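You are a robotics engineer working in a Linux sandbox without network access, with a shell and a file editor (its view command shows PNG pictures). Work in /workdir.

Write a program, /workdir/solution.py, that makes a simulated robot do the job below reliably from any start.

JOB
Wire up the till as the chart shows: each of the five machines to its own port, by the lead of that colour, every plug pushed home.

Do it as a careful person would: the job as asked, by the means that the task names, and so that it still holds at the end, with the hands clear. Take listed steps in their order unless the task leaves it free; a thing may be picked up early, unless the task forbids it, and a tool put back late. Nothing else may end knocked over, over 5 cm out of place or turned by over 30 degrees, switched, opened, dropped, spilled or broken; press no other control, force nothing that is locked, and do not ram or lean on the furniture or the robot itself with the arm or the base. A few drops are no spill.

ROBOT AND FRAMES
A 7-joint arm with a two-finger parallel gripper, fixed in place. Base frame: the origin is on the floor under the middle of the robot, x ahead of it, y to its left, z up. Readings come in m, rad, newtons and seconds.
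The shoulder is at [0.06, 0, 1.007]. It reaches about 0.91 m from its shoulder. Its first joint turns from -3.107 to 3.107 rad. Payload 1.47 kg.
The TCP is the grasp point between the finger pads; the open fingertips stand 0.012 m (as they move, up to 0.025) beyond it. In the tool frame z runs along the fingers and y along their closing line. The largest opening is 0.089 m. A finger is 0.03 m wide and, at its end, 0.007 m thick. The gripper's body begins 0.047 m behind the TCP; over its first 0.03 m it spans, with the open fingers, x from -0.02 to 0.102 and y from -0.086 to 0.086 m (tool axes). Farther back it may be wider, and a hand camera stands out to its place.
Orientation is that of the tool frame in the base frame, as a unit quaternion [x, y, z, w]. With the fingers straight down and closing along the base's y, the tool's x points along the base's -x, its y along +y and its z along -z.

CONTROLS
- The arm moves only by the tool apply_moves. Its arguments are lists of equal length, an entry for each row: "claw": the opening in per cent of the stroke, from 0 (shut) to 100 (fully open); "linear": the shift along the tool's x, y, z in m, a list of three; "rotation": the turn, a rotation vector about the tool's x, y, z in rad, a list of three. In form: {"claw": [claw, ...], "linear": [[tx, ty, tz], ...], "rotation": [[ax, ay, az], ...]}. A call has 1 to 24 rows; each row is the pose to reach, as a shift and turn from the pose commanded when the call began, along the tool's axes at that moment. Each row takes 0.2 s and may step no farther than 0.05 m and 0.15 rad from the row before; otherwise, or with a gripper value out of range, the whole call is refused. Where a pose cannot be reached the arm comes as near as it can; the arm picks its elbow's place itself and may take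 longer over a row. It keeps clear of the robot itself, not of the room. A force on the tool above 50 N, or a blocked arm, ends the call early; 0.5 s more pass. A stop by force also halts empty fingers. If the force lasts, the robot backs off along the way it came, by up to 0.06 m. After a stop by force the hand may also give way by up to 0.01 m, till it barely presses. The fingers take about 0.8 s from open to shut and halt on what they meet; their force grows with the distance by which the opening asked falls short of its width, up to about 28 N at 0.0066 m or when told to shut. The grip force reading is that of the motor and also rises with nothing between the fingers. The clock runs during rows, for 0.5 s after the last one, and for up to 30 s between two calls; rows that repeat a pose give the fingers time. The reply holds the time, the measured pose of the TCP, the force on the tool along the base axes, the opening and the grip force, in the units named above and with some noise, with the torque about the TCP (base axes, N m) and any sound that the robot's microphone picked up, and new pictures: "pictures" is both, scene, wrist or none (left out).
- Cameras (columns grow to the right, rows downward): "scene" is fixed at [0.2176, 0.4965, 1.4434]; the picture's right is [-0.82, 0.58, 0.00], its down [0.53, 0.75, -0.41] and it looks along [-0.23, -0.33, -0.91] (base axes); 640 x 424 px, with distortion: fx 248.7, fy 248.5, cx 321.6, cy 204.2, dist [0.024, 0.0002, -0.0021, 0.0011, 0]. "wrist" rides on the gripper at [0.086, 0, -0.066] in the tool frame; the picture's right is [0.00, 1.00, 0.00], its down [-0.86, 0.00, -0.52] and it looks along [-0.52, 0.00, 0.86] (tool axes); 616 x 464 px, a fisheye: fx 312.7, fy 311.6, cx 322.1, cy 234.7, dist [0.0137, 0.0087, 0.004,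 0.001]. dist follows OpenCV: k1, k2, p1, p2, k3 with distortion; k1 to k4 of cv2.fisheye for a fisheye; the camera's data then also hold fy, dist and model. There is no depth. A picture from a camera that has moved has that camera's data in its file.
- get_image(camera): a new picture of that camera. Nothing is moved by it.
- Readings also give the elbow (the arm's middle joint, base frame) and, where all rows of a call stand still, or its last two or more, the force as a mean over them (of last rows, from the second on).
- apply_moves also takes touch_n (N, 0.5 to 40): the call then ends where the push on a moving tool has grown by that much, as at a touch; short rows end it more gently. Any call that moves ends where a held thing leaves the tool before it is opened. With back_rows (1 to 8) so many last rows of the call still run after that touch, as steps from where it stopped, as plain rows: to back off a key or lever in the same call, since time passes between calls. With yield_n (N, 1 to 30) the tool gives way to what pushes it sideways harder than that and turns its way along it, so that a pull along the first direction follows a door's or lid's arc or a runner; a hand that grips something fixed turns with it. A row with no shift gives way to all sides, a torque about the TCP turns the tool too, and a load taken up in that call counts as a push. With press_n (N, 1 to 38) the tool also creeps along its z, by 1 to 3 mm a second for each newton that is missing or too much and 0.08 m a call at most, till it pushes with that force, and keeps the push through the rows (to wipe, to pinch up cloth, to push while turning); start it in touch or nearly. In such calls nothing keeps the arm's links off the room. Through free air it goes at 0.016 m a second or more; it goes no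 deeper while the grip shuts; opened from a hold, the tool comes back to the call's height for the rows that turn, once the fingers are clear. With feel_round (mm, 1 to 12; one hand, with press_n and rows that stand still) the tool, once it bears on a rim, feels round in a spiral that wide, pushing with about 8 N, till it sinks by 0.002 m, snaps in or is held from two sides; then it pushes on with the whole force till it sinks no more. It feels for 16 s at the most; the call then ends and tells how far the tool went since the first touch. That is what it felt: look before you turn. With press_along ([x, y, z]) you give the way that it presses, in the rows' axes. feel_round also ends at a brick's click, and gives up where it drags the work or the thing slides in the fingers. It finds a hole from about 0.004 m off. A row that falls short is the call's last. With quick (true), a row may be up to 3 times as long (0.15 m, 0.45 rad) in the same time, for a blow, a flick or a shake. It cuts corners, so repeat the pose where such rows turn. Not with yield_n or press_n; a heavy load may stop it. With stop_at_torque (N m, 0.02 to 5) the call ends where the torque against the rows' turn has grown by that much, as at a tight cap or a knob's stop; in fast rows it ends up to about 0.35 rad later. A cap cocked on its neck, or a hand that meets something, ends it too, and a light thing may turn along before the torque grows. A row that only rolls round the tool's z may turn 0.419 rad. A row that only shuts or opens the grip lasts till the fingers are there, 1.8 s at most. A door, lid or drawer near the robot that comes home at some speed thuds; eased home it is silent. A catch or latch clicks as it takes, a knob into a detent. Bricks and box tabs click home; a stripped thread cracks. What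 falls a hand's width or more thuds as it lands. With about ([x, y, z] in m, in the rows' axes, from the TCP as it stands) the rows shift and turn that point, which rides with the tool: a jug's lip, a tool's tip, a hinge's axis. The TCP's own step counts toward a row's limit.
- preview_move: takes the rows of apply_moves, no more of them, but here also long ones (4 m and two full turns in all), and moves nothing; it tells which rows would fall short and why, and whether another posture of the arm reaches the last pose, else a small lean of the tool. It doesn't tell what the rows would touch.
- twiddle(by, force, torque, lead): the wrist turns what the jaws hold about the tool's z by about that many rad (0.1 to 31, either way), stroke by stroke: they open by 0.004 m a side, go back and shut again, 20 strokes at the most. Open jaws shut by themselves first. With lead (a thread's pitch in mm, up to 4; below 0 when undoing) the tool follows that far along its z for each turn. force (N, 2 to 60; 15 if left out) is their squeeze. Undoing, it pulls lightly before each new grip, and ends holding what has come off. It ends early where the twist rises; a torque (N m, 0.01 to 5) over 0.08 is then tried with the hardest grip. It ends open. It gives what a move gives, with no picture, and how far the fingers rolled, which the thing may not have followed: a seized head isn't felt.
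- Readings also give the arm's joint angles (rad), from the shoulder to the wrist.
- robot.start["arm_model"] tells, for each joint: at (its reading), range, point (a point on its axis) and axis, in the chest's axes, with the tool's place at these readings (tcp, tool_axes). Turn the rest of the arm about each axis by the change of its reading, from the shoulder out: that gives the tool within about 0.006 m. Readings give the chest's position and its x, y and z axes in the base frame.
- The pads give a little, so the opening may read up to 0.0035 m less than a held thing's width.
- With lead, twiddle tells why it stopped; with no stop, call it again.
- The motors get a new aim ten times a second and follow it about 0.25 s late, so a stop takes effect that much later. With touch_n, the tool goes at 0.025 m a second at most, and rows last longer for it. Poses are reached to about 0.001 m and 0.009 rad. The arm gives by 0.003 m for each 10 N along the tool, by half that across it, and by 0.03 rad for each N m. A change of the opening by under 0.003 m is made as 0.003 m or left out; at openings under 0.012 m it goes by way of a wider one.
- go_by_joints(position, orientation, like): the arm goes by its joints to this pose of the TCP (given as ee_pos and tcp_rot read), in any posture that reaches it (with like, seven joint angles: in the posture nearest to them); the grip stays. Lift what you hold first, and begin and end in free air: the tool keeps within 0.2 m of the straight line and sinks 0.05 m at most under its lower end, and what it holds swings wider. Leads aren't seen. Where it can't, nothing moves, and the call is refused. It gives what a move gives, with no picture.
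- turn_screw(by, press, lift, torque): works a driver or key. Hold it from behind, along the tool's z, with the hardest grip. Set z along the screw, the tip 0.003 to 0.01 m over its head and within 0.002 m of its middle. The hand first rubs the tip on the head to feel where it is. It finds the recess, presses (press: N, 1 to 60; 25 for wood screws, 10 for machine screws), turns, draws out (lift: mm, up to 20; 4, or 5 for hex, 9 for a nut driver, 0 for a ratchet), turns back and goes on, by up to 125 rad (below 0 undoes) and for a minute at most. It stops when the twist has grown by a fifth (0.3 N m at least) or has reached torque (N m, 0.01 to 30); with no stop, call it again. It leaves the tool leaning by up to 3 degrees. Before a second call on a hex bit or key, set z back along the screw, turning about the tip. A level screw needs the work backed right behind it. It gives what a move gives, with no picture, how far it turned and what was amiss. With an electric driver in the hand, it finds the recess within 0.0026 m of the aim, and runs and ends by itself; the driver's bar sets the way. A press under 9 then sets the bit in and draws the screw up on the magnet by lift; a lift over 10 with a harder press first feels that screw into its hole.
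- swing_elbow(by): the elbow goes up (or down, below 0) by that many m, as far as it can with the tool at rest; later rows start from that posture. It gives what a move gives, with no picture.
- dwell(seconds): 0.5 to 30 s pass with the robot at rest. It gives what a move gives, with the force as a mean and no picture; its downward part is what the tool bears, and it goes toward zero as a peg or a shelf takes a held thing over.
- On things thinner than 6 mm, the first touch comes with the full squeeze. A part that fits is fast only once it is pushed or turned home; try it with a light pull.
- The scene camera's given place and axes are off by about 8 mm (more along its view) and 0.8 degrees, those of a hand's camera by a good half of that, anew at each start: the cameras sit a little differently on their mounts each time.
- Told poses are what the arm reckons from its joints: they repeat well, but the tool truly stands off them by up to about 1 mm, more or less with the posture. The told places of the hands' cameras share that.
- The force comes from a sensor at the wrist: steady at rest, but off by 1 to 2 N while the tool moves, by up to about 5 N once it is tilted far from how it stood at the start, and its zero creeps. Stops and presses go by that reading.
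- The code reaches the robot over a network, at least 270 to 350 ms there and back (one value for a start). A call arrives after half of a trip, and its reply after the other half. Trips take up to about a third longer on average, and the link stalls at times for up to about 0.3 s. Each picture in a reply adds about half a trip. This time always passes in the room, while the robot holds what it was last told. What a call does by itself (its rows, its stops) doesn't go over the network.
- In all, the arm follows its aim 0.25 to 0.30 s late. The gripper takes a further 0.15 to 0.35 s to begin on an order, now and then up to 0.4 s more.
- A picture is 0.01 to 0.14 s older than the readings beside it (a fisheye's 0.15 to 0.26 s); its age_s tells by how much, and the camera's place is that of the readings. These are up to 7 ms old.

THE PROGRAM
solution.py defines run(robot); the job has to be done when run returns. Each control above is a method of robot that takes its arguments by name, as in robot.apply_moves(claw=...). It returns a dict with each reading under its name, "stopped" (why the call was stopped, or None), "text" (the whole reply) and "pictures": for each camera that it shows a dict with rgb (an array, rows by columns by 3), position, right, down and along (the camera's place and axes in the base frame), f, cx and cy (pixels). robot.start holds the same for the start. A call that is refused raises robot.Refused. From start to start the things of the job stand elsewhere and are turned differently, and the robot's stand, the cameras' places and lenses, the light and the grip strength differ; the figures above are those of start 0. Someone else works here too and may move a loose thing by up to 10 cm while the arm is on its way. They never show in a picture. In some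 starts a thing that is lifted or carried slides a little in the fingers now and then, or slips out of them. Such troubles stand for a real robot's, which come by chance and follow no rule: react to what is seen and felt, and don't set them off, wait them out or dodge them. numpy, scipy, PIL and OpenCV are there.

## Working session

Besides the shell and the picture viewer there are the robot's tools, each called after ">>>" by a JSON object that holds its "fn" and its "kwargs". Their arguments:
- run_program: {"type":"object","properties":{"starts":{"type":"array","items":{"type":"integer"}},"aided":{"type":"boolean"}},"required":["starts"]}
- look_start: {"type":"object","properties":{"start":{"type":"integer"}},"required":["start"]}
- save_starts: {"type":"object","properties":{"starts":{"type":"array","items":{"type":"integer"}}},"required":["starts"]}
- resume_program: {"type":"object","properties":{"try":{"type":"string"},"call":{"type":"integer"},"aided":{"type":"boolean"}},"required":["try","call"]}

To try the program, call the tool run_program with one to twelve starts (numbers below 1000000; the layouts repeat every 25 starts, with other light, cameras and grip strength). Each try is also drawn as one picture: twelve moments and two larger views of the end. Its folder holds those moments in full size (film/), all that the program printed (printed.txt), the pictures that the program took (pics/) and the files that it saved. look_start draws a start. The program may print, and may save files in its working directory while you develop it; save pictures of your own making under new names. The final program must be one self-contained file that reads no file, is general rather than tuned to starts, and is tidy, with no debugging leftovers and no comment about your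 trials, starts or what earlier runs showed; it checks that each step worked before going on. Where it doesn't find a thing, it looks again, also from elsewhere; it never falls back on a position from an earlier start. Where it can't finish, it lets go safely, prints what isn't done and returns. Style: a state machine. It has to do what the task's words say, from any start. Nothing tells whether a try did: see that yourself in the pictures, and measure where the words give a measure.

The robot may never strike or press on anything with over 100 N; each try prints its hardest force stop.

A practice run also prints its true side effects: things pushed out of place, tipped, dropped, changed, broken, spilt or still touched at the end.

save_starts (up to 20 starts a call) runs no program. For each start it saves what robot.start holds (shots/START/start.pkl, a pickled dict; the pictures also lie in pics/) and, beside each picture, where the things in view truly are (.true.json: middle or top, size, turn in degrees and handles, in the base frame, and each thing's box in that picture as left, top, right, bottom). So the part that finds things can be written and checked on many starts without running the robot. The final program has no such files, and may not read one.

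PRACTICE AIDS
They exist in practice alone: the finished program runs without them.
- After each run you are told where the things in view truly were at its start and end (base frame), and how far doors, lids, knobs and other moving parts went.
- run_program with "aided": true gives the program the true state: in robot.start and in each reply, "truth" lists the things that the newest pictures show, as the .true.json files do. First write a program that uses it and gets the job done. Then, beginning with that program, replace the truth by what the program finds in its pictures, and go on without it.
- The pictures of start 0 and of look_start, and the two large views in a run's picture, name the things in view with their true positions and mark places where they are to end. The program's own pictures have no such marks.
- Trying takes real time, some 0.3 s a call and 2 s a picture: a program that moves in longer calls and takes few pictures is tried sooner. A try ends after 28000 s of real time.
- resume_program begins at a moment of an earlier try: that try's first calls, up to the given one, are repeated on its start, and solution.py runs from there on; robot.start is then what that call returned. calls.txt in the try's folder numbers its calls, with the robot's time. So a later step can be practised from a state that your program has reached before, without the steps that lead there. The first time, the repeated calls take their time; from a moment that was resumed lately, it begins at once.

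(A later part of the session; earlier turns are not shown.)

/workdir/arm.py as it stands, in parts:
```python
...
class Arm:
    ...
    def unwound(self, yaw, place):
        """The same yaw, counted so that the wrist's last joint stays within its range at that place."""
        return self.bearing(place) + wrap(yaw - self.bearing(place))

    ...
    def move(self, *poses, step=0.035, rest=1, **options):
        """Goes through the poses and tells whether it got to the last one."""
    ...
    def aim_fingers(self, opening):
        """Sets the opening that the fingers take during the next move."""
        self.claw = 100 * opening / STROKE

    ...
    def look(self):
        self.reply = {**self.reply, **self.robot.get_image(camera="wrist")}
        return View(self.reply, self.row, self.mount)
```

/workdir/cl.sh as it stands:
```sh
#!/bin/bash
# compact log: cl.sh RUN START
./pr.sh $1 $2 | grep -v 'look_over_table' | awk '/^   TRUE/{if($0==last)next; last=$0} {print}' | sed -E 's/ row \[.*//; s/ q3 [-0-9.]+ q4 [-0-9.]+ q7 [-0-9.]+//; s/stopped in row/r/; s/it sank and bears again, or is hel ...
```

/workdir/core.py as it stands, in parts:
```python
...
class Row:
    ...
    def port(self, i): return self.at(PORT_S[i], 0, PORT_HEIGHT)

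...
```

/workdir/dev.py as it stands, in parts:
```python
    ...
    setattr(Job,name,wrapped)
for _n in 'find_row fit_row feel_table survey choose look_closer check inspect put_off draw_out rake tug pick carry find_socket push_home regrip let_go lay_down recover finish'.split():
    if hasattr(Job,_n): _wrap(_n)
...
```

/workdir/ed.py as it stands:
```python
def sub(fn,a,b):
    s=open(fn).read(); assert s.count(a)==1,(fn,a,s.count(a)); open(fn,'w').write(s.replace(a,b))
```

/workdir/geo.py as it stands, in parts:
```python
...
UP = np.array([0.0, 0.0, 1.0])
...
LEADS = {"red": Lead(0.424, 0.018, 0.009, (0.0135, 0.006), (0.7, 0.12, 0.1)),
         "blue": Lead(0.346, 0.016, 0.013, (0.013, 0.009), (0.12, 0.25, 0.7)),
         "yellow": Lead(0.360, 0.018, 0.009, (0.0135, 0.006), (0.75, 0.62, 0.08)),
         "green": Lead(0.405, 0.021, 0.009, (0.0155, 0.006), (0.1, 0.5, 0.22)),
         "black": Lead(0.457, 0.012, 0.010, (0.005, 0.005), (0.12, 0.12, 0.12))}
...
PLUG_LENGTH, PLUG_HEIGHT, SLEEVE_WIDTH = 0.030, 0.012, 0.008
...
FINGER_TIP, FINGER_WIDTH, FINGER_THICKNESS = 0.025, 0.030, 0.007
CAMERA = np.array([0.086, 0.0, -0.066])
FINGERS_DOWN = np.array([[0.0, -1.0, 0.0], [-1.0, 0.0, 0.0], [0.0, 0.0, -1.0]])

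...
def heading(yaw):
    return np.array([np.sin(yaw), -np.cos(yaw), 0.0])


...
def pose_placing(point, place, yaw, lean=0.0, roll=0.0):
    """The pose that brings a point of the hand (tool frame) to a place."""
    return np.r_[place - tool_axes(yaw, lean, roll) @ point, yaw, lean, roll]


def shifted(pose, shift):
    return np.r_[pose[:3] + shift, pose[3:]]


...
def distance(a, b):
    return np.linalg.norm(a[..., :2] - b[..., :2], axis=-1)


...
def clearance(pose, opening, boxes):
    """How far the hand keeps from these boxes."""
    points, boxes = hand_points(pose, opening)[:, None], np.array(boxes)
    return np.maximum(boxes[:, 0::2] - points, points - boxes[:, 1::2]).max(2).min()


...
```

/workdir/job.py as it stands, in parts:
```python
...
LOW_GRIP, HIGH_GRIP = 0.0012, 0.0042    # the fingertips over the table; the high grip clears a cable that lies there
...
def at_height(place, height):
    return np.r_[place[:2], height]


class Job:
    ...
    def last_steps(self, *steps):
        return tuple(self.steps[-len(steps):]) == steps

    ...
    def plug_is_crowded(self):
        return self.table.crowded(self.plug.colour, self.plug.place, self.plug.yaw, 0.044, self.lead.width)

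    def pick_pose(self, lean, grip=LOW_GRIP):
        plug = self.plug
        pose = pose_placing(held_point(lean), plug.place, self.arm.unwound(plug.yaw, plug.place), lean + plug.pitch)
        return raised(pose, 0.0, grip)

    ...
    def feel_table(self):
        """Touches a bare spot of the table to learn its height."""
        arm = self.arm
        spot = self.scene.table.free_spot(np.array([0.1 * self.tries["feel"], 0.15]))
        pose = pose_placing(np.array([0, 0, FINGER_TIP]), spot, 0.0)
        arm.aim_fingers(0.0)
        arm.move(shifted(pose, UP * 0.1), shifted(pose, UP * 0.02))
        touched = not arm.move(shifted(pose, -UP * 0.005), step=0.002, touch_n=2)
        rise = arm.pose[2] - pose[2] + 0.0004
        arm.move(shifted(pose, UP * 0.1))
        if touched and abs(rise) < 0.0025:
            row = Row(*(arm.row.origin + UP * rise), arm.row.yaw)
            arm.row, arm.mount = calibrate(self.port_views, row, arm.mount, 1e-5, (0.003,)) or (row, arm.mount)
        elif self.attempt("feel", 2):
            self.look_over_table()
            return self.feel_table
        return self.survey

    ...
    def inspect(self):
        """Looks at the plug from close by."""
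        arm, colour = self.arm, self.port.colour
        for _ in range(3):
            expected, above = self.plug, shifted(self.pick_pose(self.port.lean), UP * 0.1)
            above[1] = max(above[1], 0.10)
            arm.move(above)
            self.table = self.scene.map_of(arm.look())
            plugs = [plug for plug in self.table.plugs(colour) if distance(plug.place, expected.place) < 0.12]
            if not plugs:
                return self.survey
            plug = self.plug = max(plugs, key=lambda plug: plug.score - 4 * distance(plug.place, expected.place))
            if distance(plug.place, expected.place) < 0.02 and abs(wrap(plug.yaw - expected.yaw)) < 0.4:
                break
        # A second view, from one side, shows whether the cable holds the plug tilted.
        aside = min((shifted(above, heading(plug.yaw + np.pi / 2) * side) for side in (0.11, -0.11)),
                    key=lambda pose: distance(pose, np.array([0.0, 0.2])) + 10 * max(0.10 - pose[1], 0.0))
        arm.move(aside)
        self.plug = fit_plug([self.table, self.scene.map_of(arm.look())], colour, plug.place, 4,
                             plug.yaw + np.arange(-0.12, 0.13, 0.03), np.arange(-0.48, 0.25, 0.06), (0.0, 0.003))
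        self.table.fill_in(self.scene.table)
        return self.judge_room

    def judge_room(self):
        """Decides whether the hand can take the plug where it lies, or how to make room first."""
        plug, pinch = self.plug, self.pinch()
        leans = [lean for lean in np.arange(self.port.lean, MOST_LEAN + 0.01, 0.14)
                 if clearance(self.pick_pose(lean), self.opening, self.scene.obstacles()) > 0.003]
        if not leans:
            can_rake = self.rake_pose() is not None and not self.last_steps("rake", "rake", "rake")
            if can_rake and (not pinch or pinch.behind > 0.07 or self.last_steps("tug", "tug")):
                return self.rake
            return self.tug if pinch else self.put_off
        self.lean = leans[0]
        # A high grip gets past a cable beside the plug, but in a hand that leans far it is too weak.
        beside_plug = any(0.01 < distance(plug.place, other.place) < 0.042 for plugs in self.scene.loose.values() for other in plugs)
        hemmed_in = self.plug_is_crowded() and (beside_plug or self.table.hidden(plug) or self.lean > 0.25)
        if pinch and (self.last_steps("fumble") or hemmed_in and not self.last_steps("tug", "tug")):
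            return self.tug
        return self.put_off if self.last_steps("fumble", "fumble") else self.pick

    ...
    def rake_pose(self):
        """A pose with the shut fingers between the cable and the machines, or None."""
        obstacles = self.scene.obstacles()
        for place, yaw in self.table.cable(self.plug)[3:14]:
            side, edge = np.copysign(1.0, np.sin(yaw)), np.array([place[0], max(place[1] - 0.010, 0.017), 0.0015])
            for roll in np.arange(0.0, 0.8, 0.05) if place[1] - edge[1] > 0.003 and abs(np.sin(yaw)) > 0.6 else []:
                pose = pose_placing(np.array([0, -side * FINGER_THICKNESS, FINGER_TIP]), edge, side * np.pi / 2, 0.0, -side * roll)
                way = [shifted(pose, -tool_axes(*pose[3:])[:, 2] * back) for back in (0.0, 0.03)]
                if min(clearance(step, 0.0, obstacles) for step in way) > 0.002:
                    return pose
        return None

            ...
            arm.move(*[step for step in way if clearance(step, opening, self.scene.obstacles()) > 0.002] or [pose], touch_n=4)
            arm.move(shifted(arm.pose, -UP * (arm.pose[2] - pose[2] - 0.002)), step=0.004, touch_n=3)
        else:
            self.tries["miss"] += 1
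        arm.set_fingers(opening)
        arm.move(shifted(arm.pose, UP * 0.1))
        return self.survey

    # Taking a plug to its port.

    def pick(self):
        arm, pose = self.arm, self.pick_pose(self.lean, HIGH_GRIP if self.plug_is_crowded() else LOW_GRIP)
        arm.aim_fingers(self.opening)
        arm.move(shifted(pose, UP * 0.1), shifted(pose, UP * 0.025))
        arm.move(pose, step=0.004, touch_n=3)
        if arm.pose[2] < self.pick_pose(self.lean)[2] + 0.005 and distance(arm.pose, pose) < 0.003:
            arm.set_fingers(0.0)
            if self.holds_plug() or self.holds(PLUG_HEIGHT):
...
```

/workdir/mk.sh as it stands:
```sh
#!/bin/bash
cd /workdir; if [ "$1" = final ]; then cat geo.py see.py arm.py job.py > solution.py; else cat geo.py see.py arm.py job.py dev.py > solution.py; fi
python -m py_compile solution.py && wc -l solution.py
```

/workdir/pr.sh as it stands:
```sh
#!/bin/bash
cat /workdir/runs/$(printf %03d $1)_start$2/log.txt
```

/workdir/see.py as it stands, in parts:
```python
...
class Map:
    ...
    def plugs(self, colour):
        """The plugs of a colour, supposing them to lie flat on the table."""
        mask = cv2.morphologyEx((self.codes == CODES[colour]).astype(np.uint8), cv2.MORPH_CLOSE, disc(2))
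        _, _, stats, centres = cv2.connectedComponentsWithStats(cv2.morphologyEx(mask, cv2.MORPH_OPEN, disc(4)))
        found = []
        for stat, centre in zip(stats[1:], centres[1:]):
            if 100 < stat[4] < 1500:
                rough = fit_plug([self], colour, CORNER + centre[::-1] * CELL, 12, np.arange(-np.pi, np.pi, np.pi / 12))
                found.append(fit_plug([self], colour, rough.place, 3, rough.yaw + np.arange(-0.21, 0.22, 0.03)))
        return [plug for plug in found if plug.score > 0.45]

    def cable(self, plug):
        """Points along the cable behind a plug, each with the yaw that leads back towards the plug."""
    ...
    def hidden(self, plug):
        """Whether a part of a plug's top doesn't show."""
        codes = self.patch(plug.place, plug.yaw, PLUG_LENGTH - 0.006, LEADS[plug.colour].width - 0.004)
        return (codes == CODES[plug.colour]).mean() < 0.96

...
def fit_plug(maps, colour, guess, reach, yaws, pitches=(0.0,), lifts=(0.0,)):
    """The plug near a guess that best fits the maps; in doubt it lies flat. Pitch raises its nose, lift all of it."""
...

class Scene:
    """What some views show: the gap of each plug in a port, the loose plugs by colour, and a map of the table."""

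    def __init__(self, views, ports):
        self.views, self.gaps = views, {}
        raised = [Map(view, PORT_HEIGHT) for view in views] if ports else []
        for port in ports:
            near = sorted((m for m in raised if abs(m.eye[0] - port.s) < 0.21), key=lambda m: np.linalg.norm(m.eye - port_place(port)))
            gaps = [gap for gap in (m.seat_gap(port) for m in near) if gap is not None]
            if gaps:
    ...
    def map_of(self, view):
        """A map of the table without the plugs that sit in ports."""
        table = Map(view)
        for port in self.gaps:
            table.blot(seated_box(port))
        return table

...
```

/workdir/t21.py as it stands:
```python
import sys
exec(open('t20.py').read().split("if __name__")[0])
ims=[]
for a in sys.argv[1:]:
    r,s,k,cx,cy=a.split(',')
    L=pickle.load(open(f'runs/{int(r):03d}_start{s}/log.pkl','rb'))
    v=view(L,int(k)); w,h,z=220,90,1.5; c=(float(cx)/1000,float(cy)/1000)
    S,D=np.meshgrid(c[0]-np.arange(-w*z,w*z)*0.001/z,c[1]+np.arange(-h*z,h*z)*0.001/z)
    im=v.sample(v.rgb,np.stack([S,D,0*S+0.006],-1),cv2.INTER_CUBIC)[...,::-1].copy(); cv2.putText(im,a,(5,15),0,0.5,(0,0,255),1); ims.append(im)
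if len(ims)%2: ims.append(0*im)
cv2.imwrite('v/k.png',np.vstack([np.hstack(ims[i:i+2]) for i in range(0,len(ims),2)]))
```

```bash
cd /workdir && python - <<'EOF'
from ed import sub
sub('see.py','''                found.append(fit_plug([self], colour, rough.place, 3, rough.yaw + np.arange(-0.21, 0.22, 0.03)))
''','''                found.append(orient([self], rough))
''')
sub('see.py','''class Scene:
''','''def orient(maps, rough):
    """The plug that lies along the line of a rough one. Its back is the end at which the cable leaves."""
    fits = [fit_plug(maps, rough.colour, rough.place, 16, rough.yaw + turn + np.arange(-0.21, 0.22, 0.03)) for turn in (0, np.pi)]
    return max(fits, key=lambda plug: plug.score + 0.015 * min(max(len(table.cable(plug)) for table in maps), 15))


class Scene:
''')
sub('job.py','''        self.plug = fit_plug([self.table, self.scene.map_of(arm.look())], colour, plug.place, 4,
                             plug.yaw + np.arange(-0.12, 0.13, 0.03), np.arange(-0.48, 0.25, 0.06), (0.0, 0.003))
''','''        maps = [self.table, self.scene.map_of(arm.look())]
        plug = orient(maps, plug)
        self.plug = fit_plug(maps, colour, plug.place, 4, plug.yaw + np.arange(-0.12, 0.13, 0.03), np.arange(-0.48, 0.25, 0.06), (0.0, 0.003))
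''')
EOF
python t20.py 21 5019 black 0,131 37 38 39 40 41; cp v/k.png v/k1.png; ./pr.sh 21 124 | grep -E "=====|SEEN|pic[0-9]+ inspect" | sed -n 1,75p | cut -c1-230 | sed -E 's/ row \[.*//'
```

```text
===== find_row  
===== fit_row  
===== feel_table  
   SEEN red(-150,48,-89|0.94) red(273,33,88|0.92) blu(266,98,99|0.91) blu(-64,19,-66|0.83) yel(-199,263,-89|0.93) yel(160,267,90|0.93) gre(-379,55,-80|0.93) gre(23,119,98|0.84) bla(209,135,98|0.91) bla(-244,64,-81|0.74) GAPS  row 
===== inspect ('scanner', 'red') red(273,33,88|0.92)
#25 pic10 inspect
#27 pic11 inspect
===== rake ('scanner', 'red') red(274,33,88|0.90)
   SEEN red(-149,48,-91|0.92) red(269,91,95|0.84) blu(-64,19,-66|0.83) blu(264,110,101|0.73) yel(160,267,91|0.95) yel(-200,263,-89|0.93) gre(-379,55,-80|0.94) gre(23,119,98|0.83) bla(209,135,98|0.91) bla(-244,65,-81|0.75) GAPS  ro
===== inspect ('scanner', 'red') red(269,91,95|0.84)
#37 pic14 inspect
#39 pic15 inspect
===== pick ('scanner', 'red') red(269,92,95|0.72)
   SEEN red(-149,48,-91|0.92) red(268,91,96|0.84) blu(-63,19,-66|0.84) blu(264,110,101|0.73) yel(160,267,91|0.95) yel(-199,263,-91|0.92) gre(-379,55,-80|0.94) gre(23,119,98|0.84) bla(208,135,98|0.90) bla(-244,64,-81|0.74) GAPS  ro
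===== inspect ('scanner', 'red') red(268,91,96|0.84)
#48 pic18 inspect
#50 pic19 inspect
===== pick ('scanner', 'red') red(269,92,96|0.72)
   SEEN red(-149,48,-91|0.93) red(268,91,96|0.85) blu(-63,19,-66|0.82) blu(264,110,101|0.73) yel(-199,263,-89|0.94) yel(160,266,91|0.93) gre(-379,55,-80|0.94) gre(23,119,98|0.84) bla(209,135,98|0.91) bla(-243,65,-83|0.74) GAPS  ro
===== inspect ('scanner', 'red') red(268,91,96|0.85)
#59 pic22 inspect
#61 pic23 inspect
===== put_off ('scanner', 'red') red(269,92,96|0.74)
   SEEN red(-149,48,-91|0.92) red(269,92,96|0.85) blu(-63,19,-66|0.83) blu(265,111,101|0.74) yel(-200,263,-89|0.95) yel(160,267,91|0.93) gre(-379,55,-80|0.94) gre(23,119,98|0.85) bla(209,136,99|0.90) bla(-244,64,-81|0.73) GAPS  ro
===== inspect ('printer', 'blue') blu(265,111,101|0.74)
#67 pic26 inspect
#69 pic27 inspect
===== pick ('printer', 'blue') blu(264,110,99|0.79)
   SEEN red(-149,48,-91|0.92) red(269,91,96|0.85) blu(-64,19,-66|0.83) blu(264,110,101|0.73) yel(-199,263,-89|0.93) yel(160,267,90|0.93) gre(-379,55,-80|0.94) gre(23,119,98|0.84) bla(208,135,98|0.89) bla(-244,65,-83|0.75) GAPS  ro
===== inspect ('printer', 'blue') blu(264,110,101|0.73)
#78 pic30 inspect
#80 pic31 inspect
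===== pick ('printer', 'blue') blu(264,110,99|0.78)
   SEEN red(-149,48,-93|0.92) red(269,91,96|0.87) blu(-63,19,-66|0.83) blu(265,110,101|0.77) yel(160,267,91|0.95) yel(-200,263,-89|0.93) gre(-378,55,-80|0.94) gre(23,119,99|0.84) bla(209,135,98|0.89) bla(-244,64,-81|0.74) GAPS  ro
===== inspect ('printer', 'blue') blu(265,110,101|0.77)
#89 pic34 inspect
#91 pic35 inspect
===== put_off ('printer', 'blue') blu(264,110,99|0.81)
   SEEN red(-149,48,-89|0.93) red(269,91,96|0.86) blu(-63,19,-66|0.82) blu(265,110,101|0.77) yel(160,267,90|0.94) yel(-199,263,-89|0.92) gre(-379,55,-80|0.93) gre(23,119,98|0.84) bla(209,135,98|0.89) bla(-244,65,-83|0.75) GAPS  ro
===== inspect ('display', 'green') gre(-379,55,-80|0.93)
#97 pic38 inspect
#99 pic39 inspect
===== tug ('display', 'green') gre(-378,55,-80|0.93)
   SEEN red(-149,48,-89|0.93) red(269,91,96|0.85) blu(-63,19,-66|0.83) blu(265,110,101|0.75) yel(160,267,91|0.95) yel(-199,263,-89|0.93) gre(-339,85,-81|0.94) gre(63,125,98|0.81) bla(-243,65,-83|0.91) bla(209,135,98|0.89) GAPS  ro
===== inspect ('display', 'green') gre(-339,85,-81|0.94)
#112 pic42 inspect
#114 pic43 inspect
===== pick ('display', 'green') gre(-338,86,-80|0.91)
===== carry ('display', 'green') gre(-338,86,-80|0.91)
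===== find_socket ('display', 'green') gre(-338,86,-80|0.91)
===== push_home ('display', 'green') gre(-338,86,-80|0.91)
===== let_go ('display', 'green') gre(-338,86,-80|0.91)
   SEEN red(-149,47,-89|0.92) red(269,91,96|0.86) blu(-63,19,-68|0.83) blu(265,110,101|0.76) yel(160,267,90|0.96) yel(-200,263,-89|0.95) gre(-10,119,61|0.89) bla(208,135,98|0.91) bla(-245,64,-83|0.82) GAPS disp/gre:0.1
===== inspect ('till', 'green') gre(-10,119,61|0.89)
#132 pic46 inspect
#134 pic47 inspect
===== pick ('till', 'green') gre(-11,120,61|0.87)
===== carry ('till', 'green') gre(-11,120,61|0.87)
===== find_socket ('till', 'green') gre(-11,120,61|0.87)
===== push_home ('till', 'green') gre(-11,120,61|0.87)
===== let_go ('till', 'green') gre(-11,120,61|0.87)
   SEEN red(-149,48,-91|0.92) red(269,91,96|0.86) blu(265,110,101|0.76) blu(-63,19,-68|0.65) yel(160,267,90|0.95) yel(-200,263,-88|0.92) bla(209,135,98|0.90) bla(-233,66,98|0.60) GAPS till/gre:0.4 disp/gre:0.5
===== inspect ('battery', 'black') bla(-233,66,98|0.60)
#151 pic50 inspect
#153 pic51 inspect
===== rake ('battery', 'black') bla(-232,68,99|0.58 h9 t104)
   SEEN red(-149,47,-89|0.93) red(269,91,96|0.86) blu(265,110,101|0.77) blu(-63,18,-69|0.66) yel(160,267,91|0.95) yel(-199,263,-89|0.93) bla(209,136,98|0.90) bla(-243,65,-83|0.75) GAPS till/gre:0.3 disp/gre:0.5
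===== inspect ('battery', 'black') bla(-243,65,-83|0.75)
#163 pic54 inspect
#165 pic55 inspect
===== tug ('battery', 'black') bla(-244,66,-83|0.75)
   SEEN red(-149,48,-91|0.92) red(269,91,96|0.86) blu(265,110,101|0.77) blu(-63,19,-69|0.65) yel(160,267,90|0.94) yel(-199,263,-89|0.93) bla(-196,85,-83|0.91) bla(256,146,103|0.91) GAPS till/gre:0.6 disp/gre:0.8
===== inspect ('battery', 'black') bla(-196,85,-83|0.91)
#178 pic58 inspect
#180 pic59 inspect
```

View /workdir/v/k1.png

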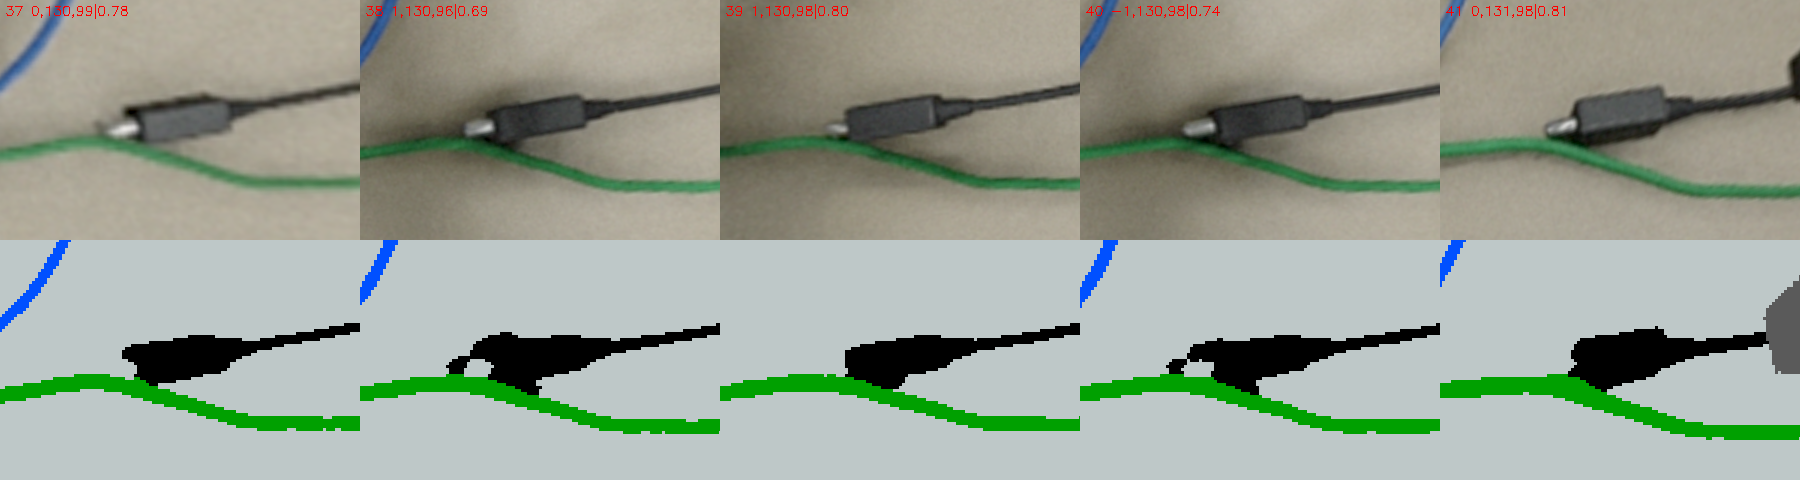

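```bash
cd /workdir && python t21.py 21,124,8,170,90 21,124,9,170,90 21,124,12,170,90 21,124,13,170,90; ./cl.sh 21 124 | sed -n '/===== rake/,/===== put_off/p' | head -40 | cut -c1-170
```

```text
===== rake ('scanner','red') red(274,33,88|0.90)
#28 rake t62 [235.0,44.8,53.7] [1.58,0,-0.5] F [0.3,-0.1,0.0] w0.0   
#29 rake t65 [235.2,31.3,27.1] [1.57,0,-0.5] F [-0.1,-0.2,0.3] w0.0 touch_n=3  
#30 rake t69 [235.2,90.6,26.0] [1.57,0,-0.5] F [0.1,-0.6,0.0] w0.0 touch_n=4  
#31 rake t71 [234.8,91.5,146.3] [1.57,0,-0.5] F [0.2,-0.2,0.1] w0.0   
   SEEN red(-149,48,-91|0.92) red(269,91,95|0.84) blu(-64,19,-66|0.83) blu(264,110,101|0.73) yel(160,267,91|0.95) yel(-200,263,-89|0.93) gre(-379,55,-80|0.94) gre(23,119,
===== inspect ('scanner','red') red(269,91,95|0.84)
#36 inspect t83 [254.3,101.6,128.8] [1.67,0.55,0.0] F [0.1,-0.3,0.0] w88.8   
#37 pic14 inspect
#38 inspect t86 [242.6,209.1,130.7] [1.66,0.55,0] F [0.3,-0.3,-0.1] w88.8   
#39 pic15 inspect
===== pick ('scanner','red') red(269,92,95|0.72)
#40 pick t89 [253.1,90.5,58.0] [1.66,0.55,0.0] F [0.1,-0.2,0.0] w28.4   
#41 pick t92 [253.1,90.2,41.1] [1.66,0.55,0.0] F [-0.1,-0.1,0.5] w28.4 touch_n=3 STOP r 7: touch 
#42 pick t93 [252.7,90.8,133.7] [1.66,0.55,0] F [0.1,-0.2,0.0] w28.4   
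   SEEN red(-149,48,-91|0.92) red(268,91,96|0.84) blu(-63,19,-66|0.84) blu(264,110,101|0.73) yel(160,267,91|0.95) yel(-199,263,-91|0.92) gre(-379,55,-80|0.94) gre(23,119,
===== inspect ('scanner','red') red(268,91,96|0.84)
#47 inspect t107 [250.8,99.1,130.6] [1.69,0.55,0] F [0.2,-0.2,0.0] w88.8   
#48 pic18 inspect
#49 inspect t110 [238.6,209.4,129.7] [1.69,0.55,0] F [0.5,-0.2,0.0] w88.8   
#50 pic19 inspect
===== pick ('scanner','red') red(269,92,96|0.72)
#51 pick t113 [253.4,90.6,58.8] [1.69,0.56,0.0] F [0.0,-0.3,0.1] w27.6   
#52 pick t116 [253.3,89.5,41.2] [1.69,0.56,0.0] F [-0.3,0,0.7] w28.1 touch_n=3 STOP r 7: touch 
#53 pick t118 [253.9,91.2,133.6] [1.69,0.55,-0.01] F [0.1,0.0,0.2] w27.6   
   SEEN red(-149,48,-91|0.93) red(268,91,96|0.85) blu(-63,19,-66|0.82) blu(264,110,101|0.73) yel(-199,263,-89|0.94) yel(160,266,91|0.93) gre(-379,55,-80|0.94) gre(23,119,
===== inspect ('scanner','red') red(268,91,96|0.85)
#58 inspect t131 [251.7,100.0,131.4] [1.69,0.55,0.0] F [-0.1,0,0.0] w88.8   
#59 pic22 inspect
#60 inspect t134 [238.3,210.0,130.4] [1.69,0.55,0.0] F [0.0,-0.3,0.0] w88.8   
#61 pic23 inspect
===== put_off ('scanner','red') red(269,92,96|0.74)
===== rake ('battery','black') bla(-232,68,99|0.58 h9 t104)
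#154 rake t355 [-267.0,68.8,50.7] [1.57,0,-0.6] F [0.3,2.5,0.0] w0.0   
#155 rake t356 [-267.4,66.4,45.4] [1.56,0.0,-0.59] F [0.3,3.7,-0.3] w0.0 touch_n=3 STOP r 4: touch 
#156 rake t359 [-267.7,96.4,46.5] [1.57,0.0,-0.6] F [0.1,-0.1,-0.3] w0.0 touch_n=4  
#157 rake t361 [-267.2,97.5,166.2] [1.57,0,-0.6] F [0.1,0.1,-0.3] w0.0   
   SEEN red(-149,47,-89|0.93) red(269,91,96|0.86) blu(265,110,101|0.77) blu(-63,18,-69|0.66) yel(160,267,91|0.95) yel(-199,263,-89|0.93) bla(209,136,98|0.90) bla(-243,65,
===== inspect ('battery','black') bla(-243,65,-83|0.75)
#162 inspect t375 [-231.2,98.5,128.5] [-1.45,0.3,0.0] F [0.3,0.1,-0.4] w88.8   
```

View /workdir/v/k.png

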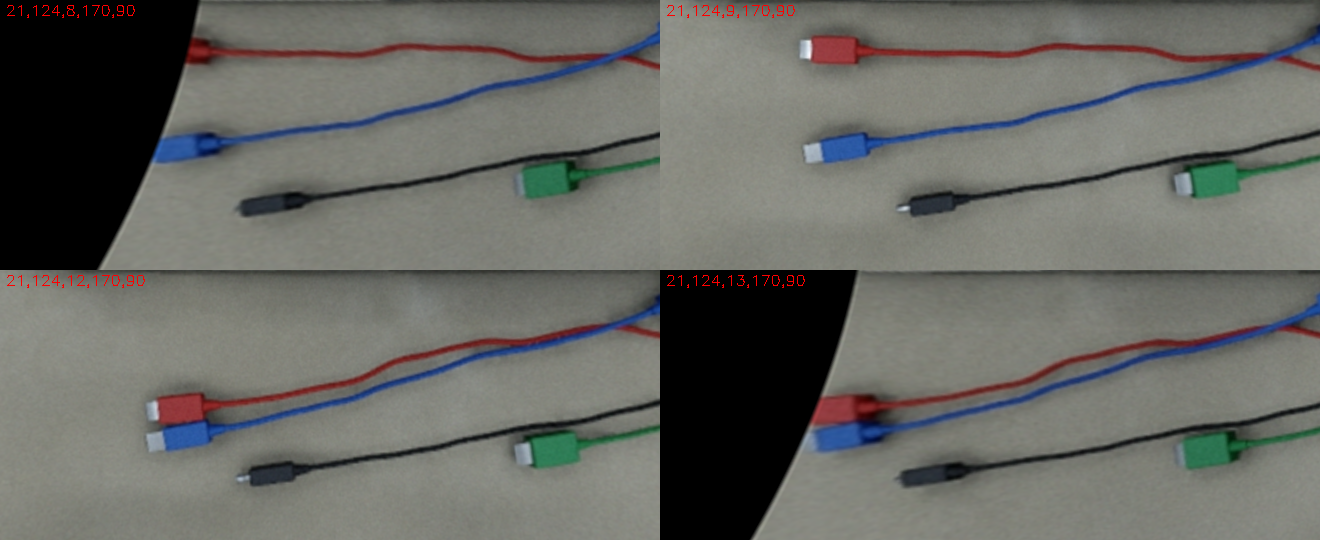

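```bash
cd /workdir && ./pr.sh 21 5015 | grep -E "=====|SEEN|pic[0-9]+ look_over" | grep -v -E "carry|find_socket|push_home|let_go" | sed -n 1,60p | cut -c1-250 | sed -E 's/ row \[.*//' | grep -v pic | head -30; cat runs/021_start5015/printed.txt | head -5; python t21.py 21,5015,8,170,90 21,5015,9,170,90 21,5015,12,170,90 21,5015,13,170,90 21,5015,16,170,90 21,5015,17,170,90
```

```text
===== find_row  
===== fit_row  
===== feel_table  
   SEEN red(-117,94,-68|0.92) red(290,108,113|0.93) blu(296,63,91|0.91) blu(-44,32,-78|0.91) yel(109,249,91|0.94) yel(-252,239,-88|0.92) gre(-191,34,-80|0.94) gre(202,132,105|0.95) bla(-285,133,-81|0.89) bla(169,195,98|0.90) GAPS 
===== inspect ('printer', 'blue') blu(296,63,91|0.91)
===== rake ('printer', 'blue') blu(297,62,90|0.89)
   SEEN red(-119,94,-71|0.92) red(297,110,105|0.87) blu(-42,32,-80|0.93) blu(295,89,91|0.83) yel(110,249,91|0.94) yel(-252,238,-88|0.91) gre(-190,34,-81|0.94) gre(202,132,103|0.94) bla(169,195,98|0.89) bla(-286,132,-81|0.87) GAPS 
===== inspect ('printer', 'blue') blu(295,89,91|0.83)
   SEEN red(-119,94,-73|0.93) red(297,110,105|0.86) blu(-41,32,-80|0.93) blu(295,89,91|0.85) yel(110,249,91|0.94) yel(-252,238,-88|0.92) gre(-190,34,-80|0.94) gre(202,132,103|0.94) bla(-285,133,-81|0.90) bla(169,195,98|0.90) GAPS 
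===== inspect ('printer', 'blue') blu(295,89,91|0.85)
   SEEN red(-119,94,-73|0.92) red(297,110,105|0.86) blu(-42,32,-78|0.93) blu(295,89,93|0.82) yel(110,249,93|0.94) yel(-252,239,-88|0.93) gre(-190,34,-80|0.95) gre(202,132,103|0.94) bla(-285,133,-81|0.91) bla(169,196,98|0.89) GAPS 
===== inspect ('printer', 'blue') blu(295,89,93|0.82)
===== put_off ('printer', 'blue') blu(295,89,91|0.76)
   SEEN red(-119,94,-73|0.93) red(296,109,106|0.86) blu(-42,32,-80|0.92) blu(295,89,91|0.84) yel(110,249,93|0.94) yel(-252,239,-88|0.93) gre(-190,34,-80|0.95) gre(202,132,105|0.95) bla(-285,133,-81|0.90) bla(169,195,98|0.90) GAPS 
===== inspect ('display', 'green') gre(-190,34,-80|0.95)
===== rake ('display', 'green') gre(-190,34,-80|0.92)
   SEEN red(-121,102,-81|0.88) red(297,110,105|0.86) blu(-42,32,-80|0.93) blu(294,89,93|0.84) yel(109,249,93|0.93) yel(-252,238,-88|0.92) gre(-196,90,-91|0.93) gre(203,132,105|0.94) bla(169,196,98|0.90) bla(-286,133,-83|0.89) GAPS 
===== inspect ('display', 'green') gre(-196,90,-91|0.93)
   SEEN red(-122,102,-81|0.92) red(297,110,105|0.85) blu(-42,32,-80|0.93) blu(295,89,93|0.84) yel(109,249,91|0.94) yel(-252,239,-88|0.91) gre(-26,126,78|0.82) bla(170,196,98|0.89) bla(-285,133,-81|0.81) GAPS disp/gre:0.5
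===== inspect ('till', 'green') gre(-26,126,78|0.82)
   SEEN red(-123,103,-83|0.92) red(297,110,105|0.86) blu(295,89,93|0.84) blu(-41,32,-78|0.70) yel(110,249,93|0.93) yel(-252,239,-88|0.92) bla(-286,133,-83|0.89) bla(170,196,98|0.89) GAPS till/gre:0.3 disp/gre:0.8
===== inspect ('scanner', 'red') red(297,110,105|0.86)
===== tug ('scanner', 'red') red(297,109,105|0.79)
   SEEN red(-125,102,-86|0.93) red(296,136,105|0.93) blu(295,89,91|0.89) blu(-40,32,-80|0.70) yel(110,249,91|0.94) yel(-252,239,-88|0.91) bla(-285,133,-81|0.89) bla(170,195,98|0.90) GAPS till/gre:0.5 disp/gre:0.5
===== inspect ('scanner', 'red') red(296,136,105|0.93)
   SEEN red(-14,113,-73|0.94) blu(295,89,93|0.82) blu(-41,32,-80|0.71) yel(110,249,91|0.94) yel(-252,239,-88|0.91) bla(169,195,98|0.91) bla(-285,133,-81|0.89) GAPS till/gre:0.4 disp/gre:0.5 scan/red:0.9
===== inspect ('till', 'red') red(-14,113,-73|0.94)
   SEEN blu(294,88,91|0.86) blu(-40,32,-78|0.70) yel(109,249,93|0.95) yel(-252,239,-88|0.92) bla(169,195,98|0.91) bla(-285,133,-81|0.90) GAPS till/gre:0.5 till/red:0.5 disp/gre:0.8 scan/red:0.9
===== inspect ('battery', 'black') bla(-285,133,-81|0.90)
All five machines are wired to the till.
| prin/blu rake pick pick put_off | disp/gre rake pick | till/gre pick | scan/red tug pick | till/red pick | batt/bla pick | till/bla pick look_closer | card/yel pick look_closer | till/yel pick look_closer | prin/blu tug look_closer pick | till/blu pick look_closer check look_closer finish t=938
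```

View /workdir/v/k.png

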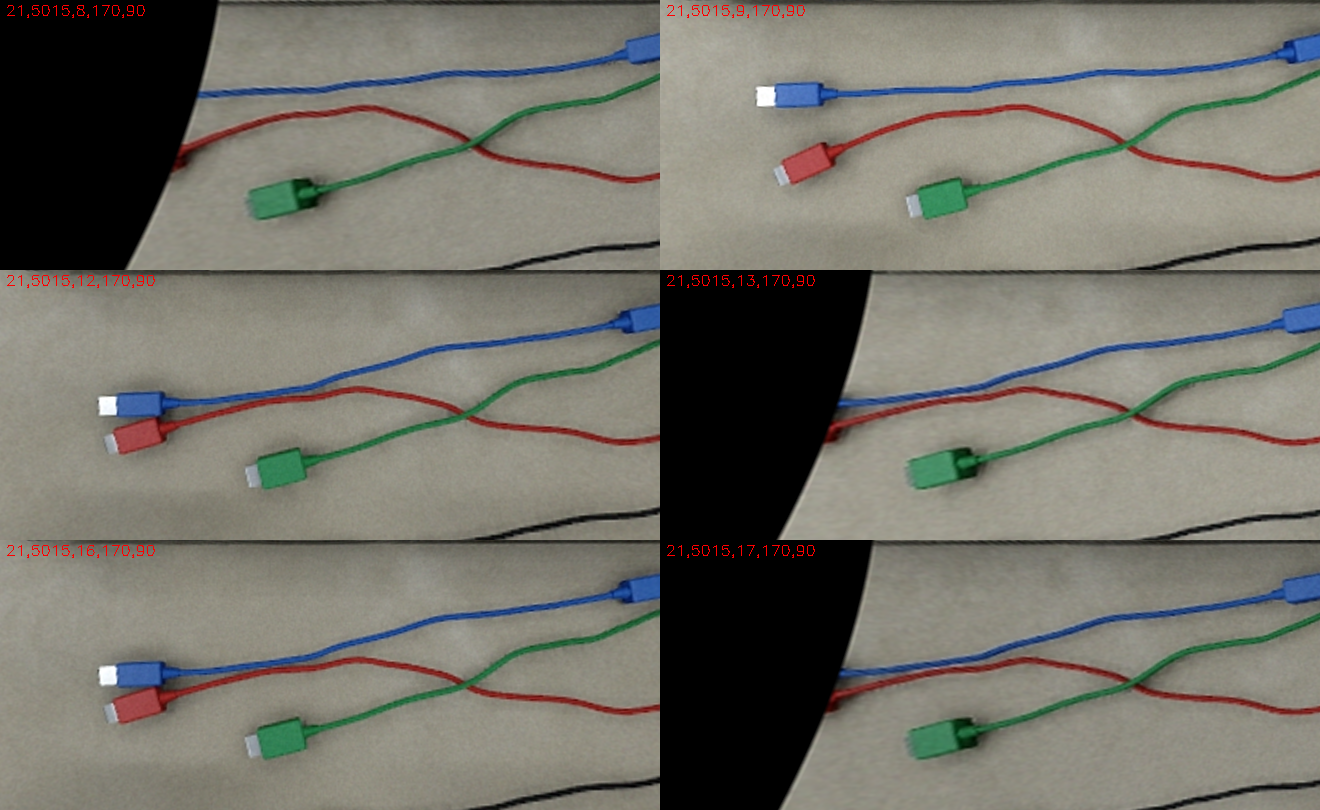

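```bash
cd /workdir && ./cl.sh 21 124 | grep -E -A4 "===== rake" | grep -v SEEN | cut -c1-190; ./pr.sh 21 124 | grep -n "STOP" | grep -v "touch" | cut -c1-260
```

```text
===== rake ('scanner','red') red(274,33,88|0.90)
#28 rake t62 [235.0,44.8,53.7] [1.58,0,-0.5] F [0.3,-0.1,0.0] w0.0   
#29 rake t65 [235.2,31.3,27.1] [1.57,0,-0.5] F [-0.1,-0.2,0.3] w0.0 touch_n=3  
#30 rake t69 [235.2,90.6,26.0] [1.57,0,-0.5] F [0.1,-0.6,0.0] w0.0 touch_n=4  
#31 rake t71 [234.8,91.5,146.3] [1.57,0,-0.5] F [0.2,-0.2,0.1] w0.0   
--
===== rake ('battery','black') bla(-232,68,99|0.58 h9 t104)
#154 rake t355 [-267.0,68.8,50.7] [1.57,0,-0.6] F [0.3,2.5,0.0] w0.0   
#155 rake t356 [-267.4,66.4,45.4] [1.56,0.0,-0.59] F [0.3,3.7,-0.3] w0.0 touch_n=3 STOP r 4: touch 
#156 rake t359 [-267.7,96.4,46.5] [1.57,0.0,-0.6] F [0.1,-0.1,-0.3] w0.0 touch_n=4  
#157 rake t361 [-267.2,97.5,166.2] [1.57,0,-0.6] F [0.1,0.1,-0.3] w0.0   
--
===== rake ('till','red') red(-150,48,-91|0.73)
#288 rake t689 [-110.9,45.5,56.3] [-1.57,0,0.3] F [-0.4,0.1,-0.1] w0.0   
#289 rake t692 [-110.6,37.6,27.1] [-1.57,0,0.3] F [0.1,0.1,0.3] w0.0 touch_n=3  
#290 rake t695 [-110.7,83.3,27.5] [-1.57,0,0.3] F [-0.3,-0.6,0.3] w0.0 touch_n=4  
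#291 rake t697 [-110.8,83.7,147.3] [-1.57,0,0.3] F [-0.1,-0.1,0.0] w0.0   
--
===== rake ('till','blue') blu(40,36,-48|0.87)
#454 rake t1084 [68.7,58.4,56.5] [-1.57,0.0,0.25] F [-0.1,-0.2,-0.2] w0.0   
#455 rake t1087 [69.8,52.6,33.8] [-1.57,0.0,0.25] F [-1.1,1.3,1.2] w0.0 touch_n=3 STOP r 8: touch 
#456 rake t1091 [69.5,115.3,33.0] [-1.57,0.0,0.25] F [0.1,-0.1,0.0] w0.0 touch_n=4  
#457 rake t1093 [69.9,116.1,153.3] [-1.57,0,0.25] F [-0.2,-0.1,-0.1] w0.0   
--
===== rake ('till','blue') blu(40,35,-46|0.86)
#466 rake t1110 [68.6,59.4,56.5] [-1.57,-0.01,0.25] F [-0.3,0.1,0.0] w0.0   
#467 rake t1113 [67.7,53.2,34.5] [-1.57,0.01,0.25] F [-0.2,0.1,-0.5] w0.0 touch_n=3 STOP r 8: the force on the tool passed its limit at 50 N (the readings are from af 
#468 rake t1117 [67.4,118.1,34.0] [-1.57,0.0,0.25] F [-0.1,0,-0.1] w0.0 touch_n=4  
#469 rake t1119 [68.6,118.3,154.6] [-1.57,0.0,0.25] F [-0.1,0.2,-0.3] w0.0   
--
===== rake ('till','blue') blu(39,35,-46|0.84)
#478 rake t1138 [67.7,59.1,56.3] [-1.57,0,0.25] F [-0.1,0.2,-0.2] w0.0   
#479 rake t1140 [67.4,51.4,33.8] [-1.57,0,0.25] F [0.1,0.1,0.0] w0.0 touch_n=3 STOP r 9: touch 
#480 rake t1144 [67.8,116.9,33.3] [-1.57,0,0.26] F [-0.1,0.1,-0.3] w0.0 touch_n=4  
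#481 rake t1146 [67.4,116.7,154.0] [-1.57,0,0.26] F [-0.1,0,-0.3] w0.0   
--
===== rake ('till','blue') blu(71,50,-38|0.87)
#505 rake t1196 [93.9,64.9,56.1] [-1.56,0,0] F [-0.2,0.4,0.2] w0.0   
#506 rake t1198 [93.8,64.8,40.4] [-1.56,0,0] F [-0.1,0.3,0.9] w0.0 touch_n=3 STOP r 7: touch 
#507 rake t1202 [94.2,122.5,40.1] [-1.57,0,0] F [-0.3,0,-0.1] w0.0 touch_n=4  
#508 rake t1204 [94.8,122.5,160.6] [-1.57,0,0] F [0.1,0.1,0.0] w0.0   
--
===== rake ('till','blue') blu(70,49,-36|0.86)
#517 rake t1224 [92.8,64.4,56.8] [-1.57,-0.01,0.0] F [0.1,0.1,0.2] w0.0   
#518 rake t1226 [91.8,64.3,40.8] [-1.57,-0.01,0.0] F [-0.1,0,1.7] w0.0 touch_n=3 STOP r 7: touch 
#519 rake t1229 [91.9,123.7,40.8] [-1.57,0,0] F [-0.1,0.1,-0.2] w0.0 touch_n=4  
#520 rake t1231 [92.8,123.5,160.8] [-1.57,0,0] F [0.2,0.1,-0.2] w0.0   
```

```bash
cd /workdir && python - <<'EOF'
from ed import sub
sub('job.py','''        beside_plug = any(0.01 < distance(plug.place, other.place) < 0.042 for plugs in self.scene.loose.values() for other in plugs)
        hemmed_in = self.plug_is_crowded() and (beside_plug or self.table.hidden(plug) or self.lean > 0.25)
        if pinch and (self.last_steps("fumble") or hemmed_in and not self.last_steps("tug", "tug")):
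            return self.tug
''','''        hemmed_in = self.plug_is_crowded() and (self.neighbours() or self.table.hidden(plug) or self.lean > 0.25)
        if pinch and (self.last_steps("fumble") or hemmed_in and not self.last_steps("tug", "tug")):
            return self.tug
        if self.last_steps("fumble") and self.nudge_ways():
            return self.nudge
''')
sub('job.py','''    def pick_pose(self, lean, grip=LOW_GRIP):
''','''    def neighbours(self):
        return [other for plugs in self.scene.loose.values() for other in plugs if 0.01 < distance(self.plug.place, other.place) < 0.042]

    def pick_pose(self, lean, grip=LOW_GRIP):
''')
sub('job.py','''        """A pose with the shut fingers between the cable and the machines, or None."""
        obstacles = self.scene.obstacles()
        for place, yaw in self.table.cable(self.plug)[3:14]:
''','''        """A pose with the shut fingers between the cable and the machines, or None. Each rake takes another spot."""
        obstacles, first = self.scene.obstacles(), 3 + 4 * (self.steps.count("rake") % 3)
        for place, yaw in self.table.cable(self.plug)[first:first + 11]:
''')
sub('job.py','''    # Taking a plug to its port.
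''','''    def nudge_ways(self):
        """For each of the plugs that lie side by side, where the shut fingers begin and end in pushing it back by its nose."""
        ways = []
        for plug in self.neighbours() + [self.plug] if self.neighbours() else []:
            ahead = plug.place + heading(plug.yaw) * ((PLUG_LENGTH + FINGER_WIDTH) / 2 + LEADS[plug.colour].nose + 0.004)
            pose = pose_placing(FINGERTIPS, at_height(ahead, HIGH_GRIP), self.arm.unwound(plug.yaw, ahead))
            ways.append((pose, shifted(pose, -heading(plug.yaw) * 0.064)))
        return [way for way in ways if all(clearance(pose, 0.0, self.scene.obstacles()) > 0.003 for pose in way)]

    def nudge(self):
        """Parts two plugs that leave no room for a finger between them."""
        arm, ways = self.arm, self.nudge_ways()
        start, end = ways[self.steps.count("nudge") % len(ways)]
        self.steps.append("nudge")
        arm.aim_fingers(0.0)
        arm.move(shifted(start, UP * 0.1), shifted(start, UP * 0.025))
        if arm.move(start, step=0.004, touch_n=3):
            arm.move(end, step=0.005, touch_n=4)
        arm.move(shifted(arm.pose, UP * 0.1))
        return self.survey

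    # Taking a plug to its port.
''')
s=open('job.py').read(); print(s.count('np.array([0, 0, FINGER_TIP])')); open('job.py','w').write(s.replace('np.array([0, 0, FINGER_TIP])','FINGERTIPS'))
sub('geo.py','''CAMERA = np.array([0.086, 0.0, -0.066])
''','''FINGERTIPS, CAMERA = np.array([0.0, 0.0, FINGER_TIP]), np.array([0.086, 0.0, -0.066])
''')
sub('dev.py','rake tug pick','rake tug nudge pick')
EOF
./mk.sh
```

```text
2
1178 solution.py
```

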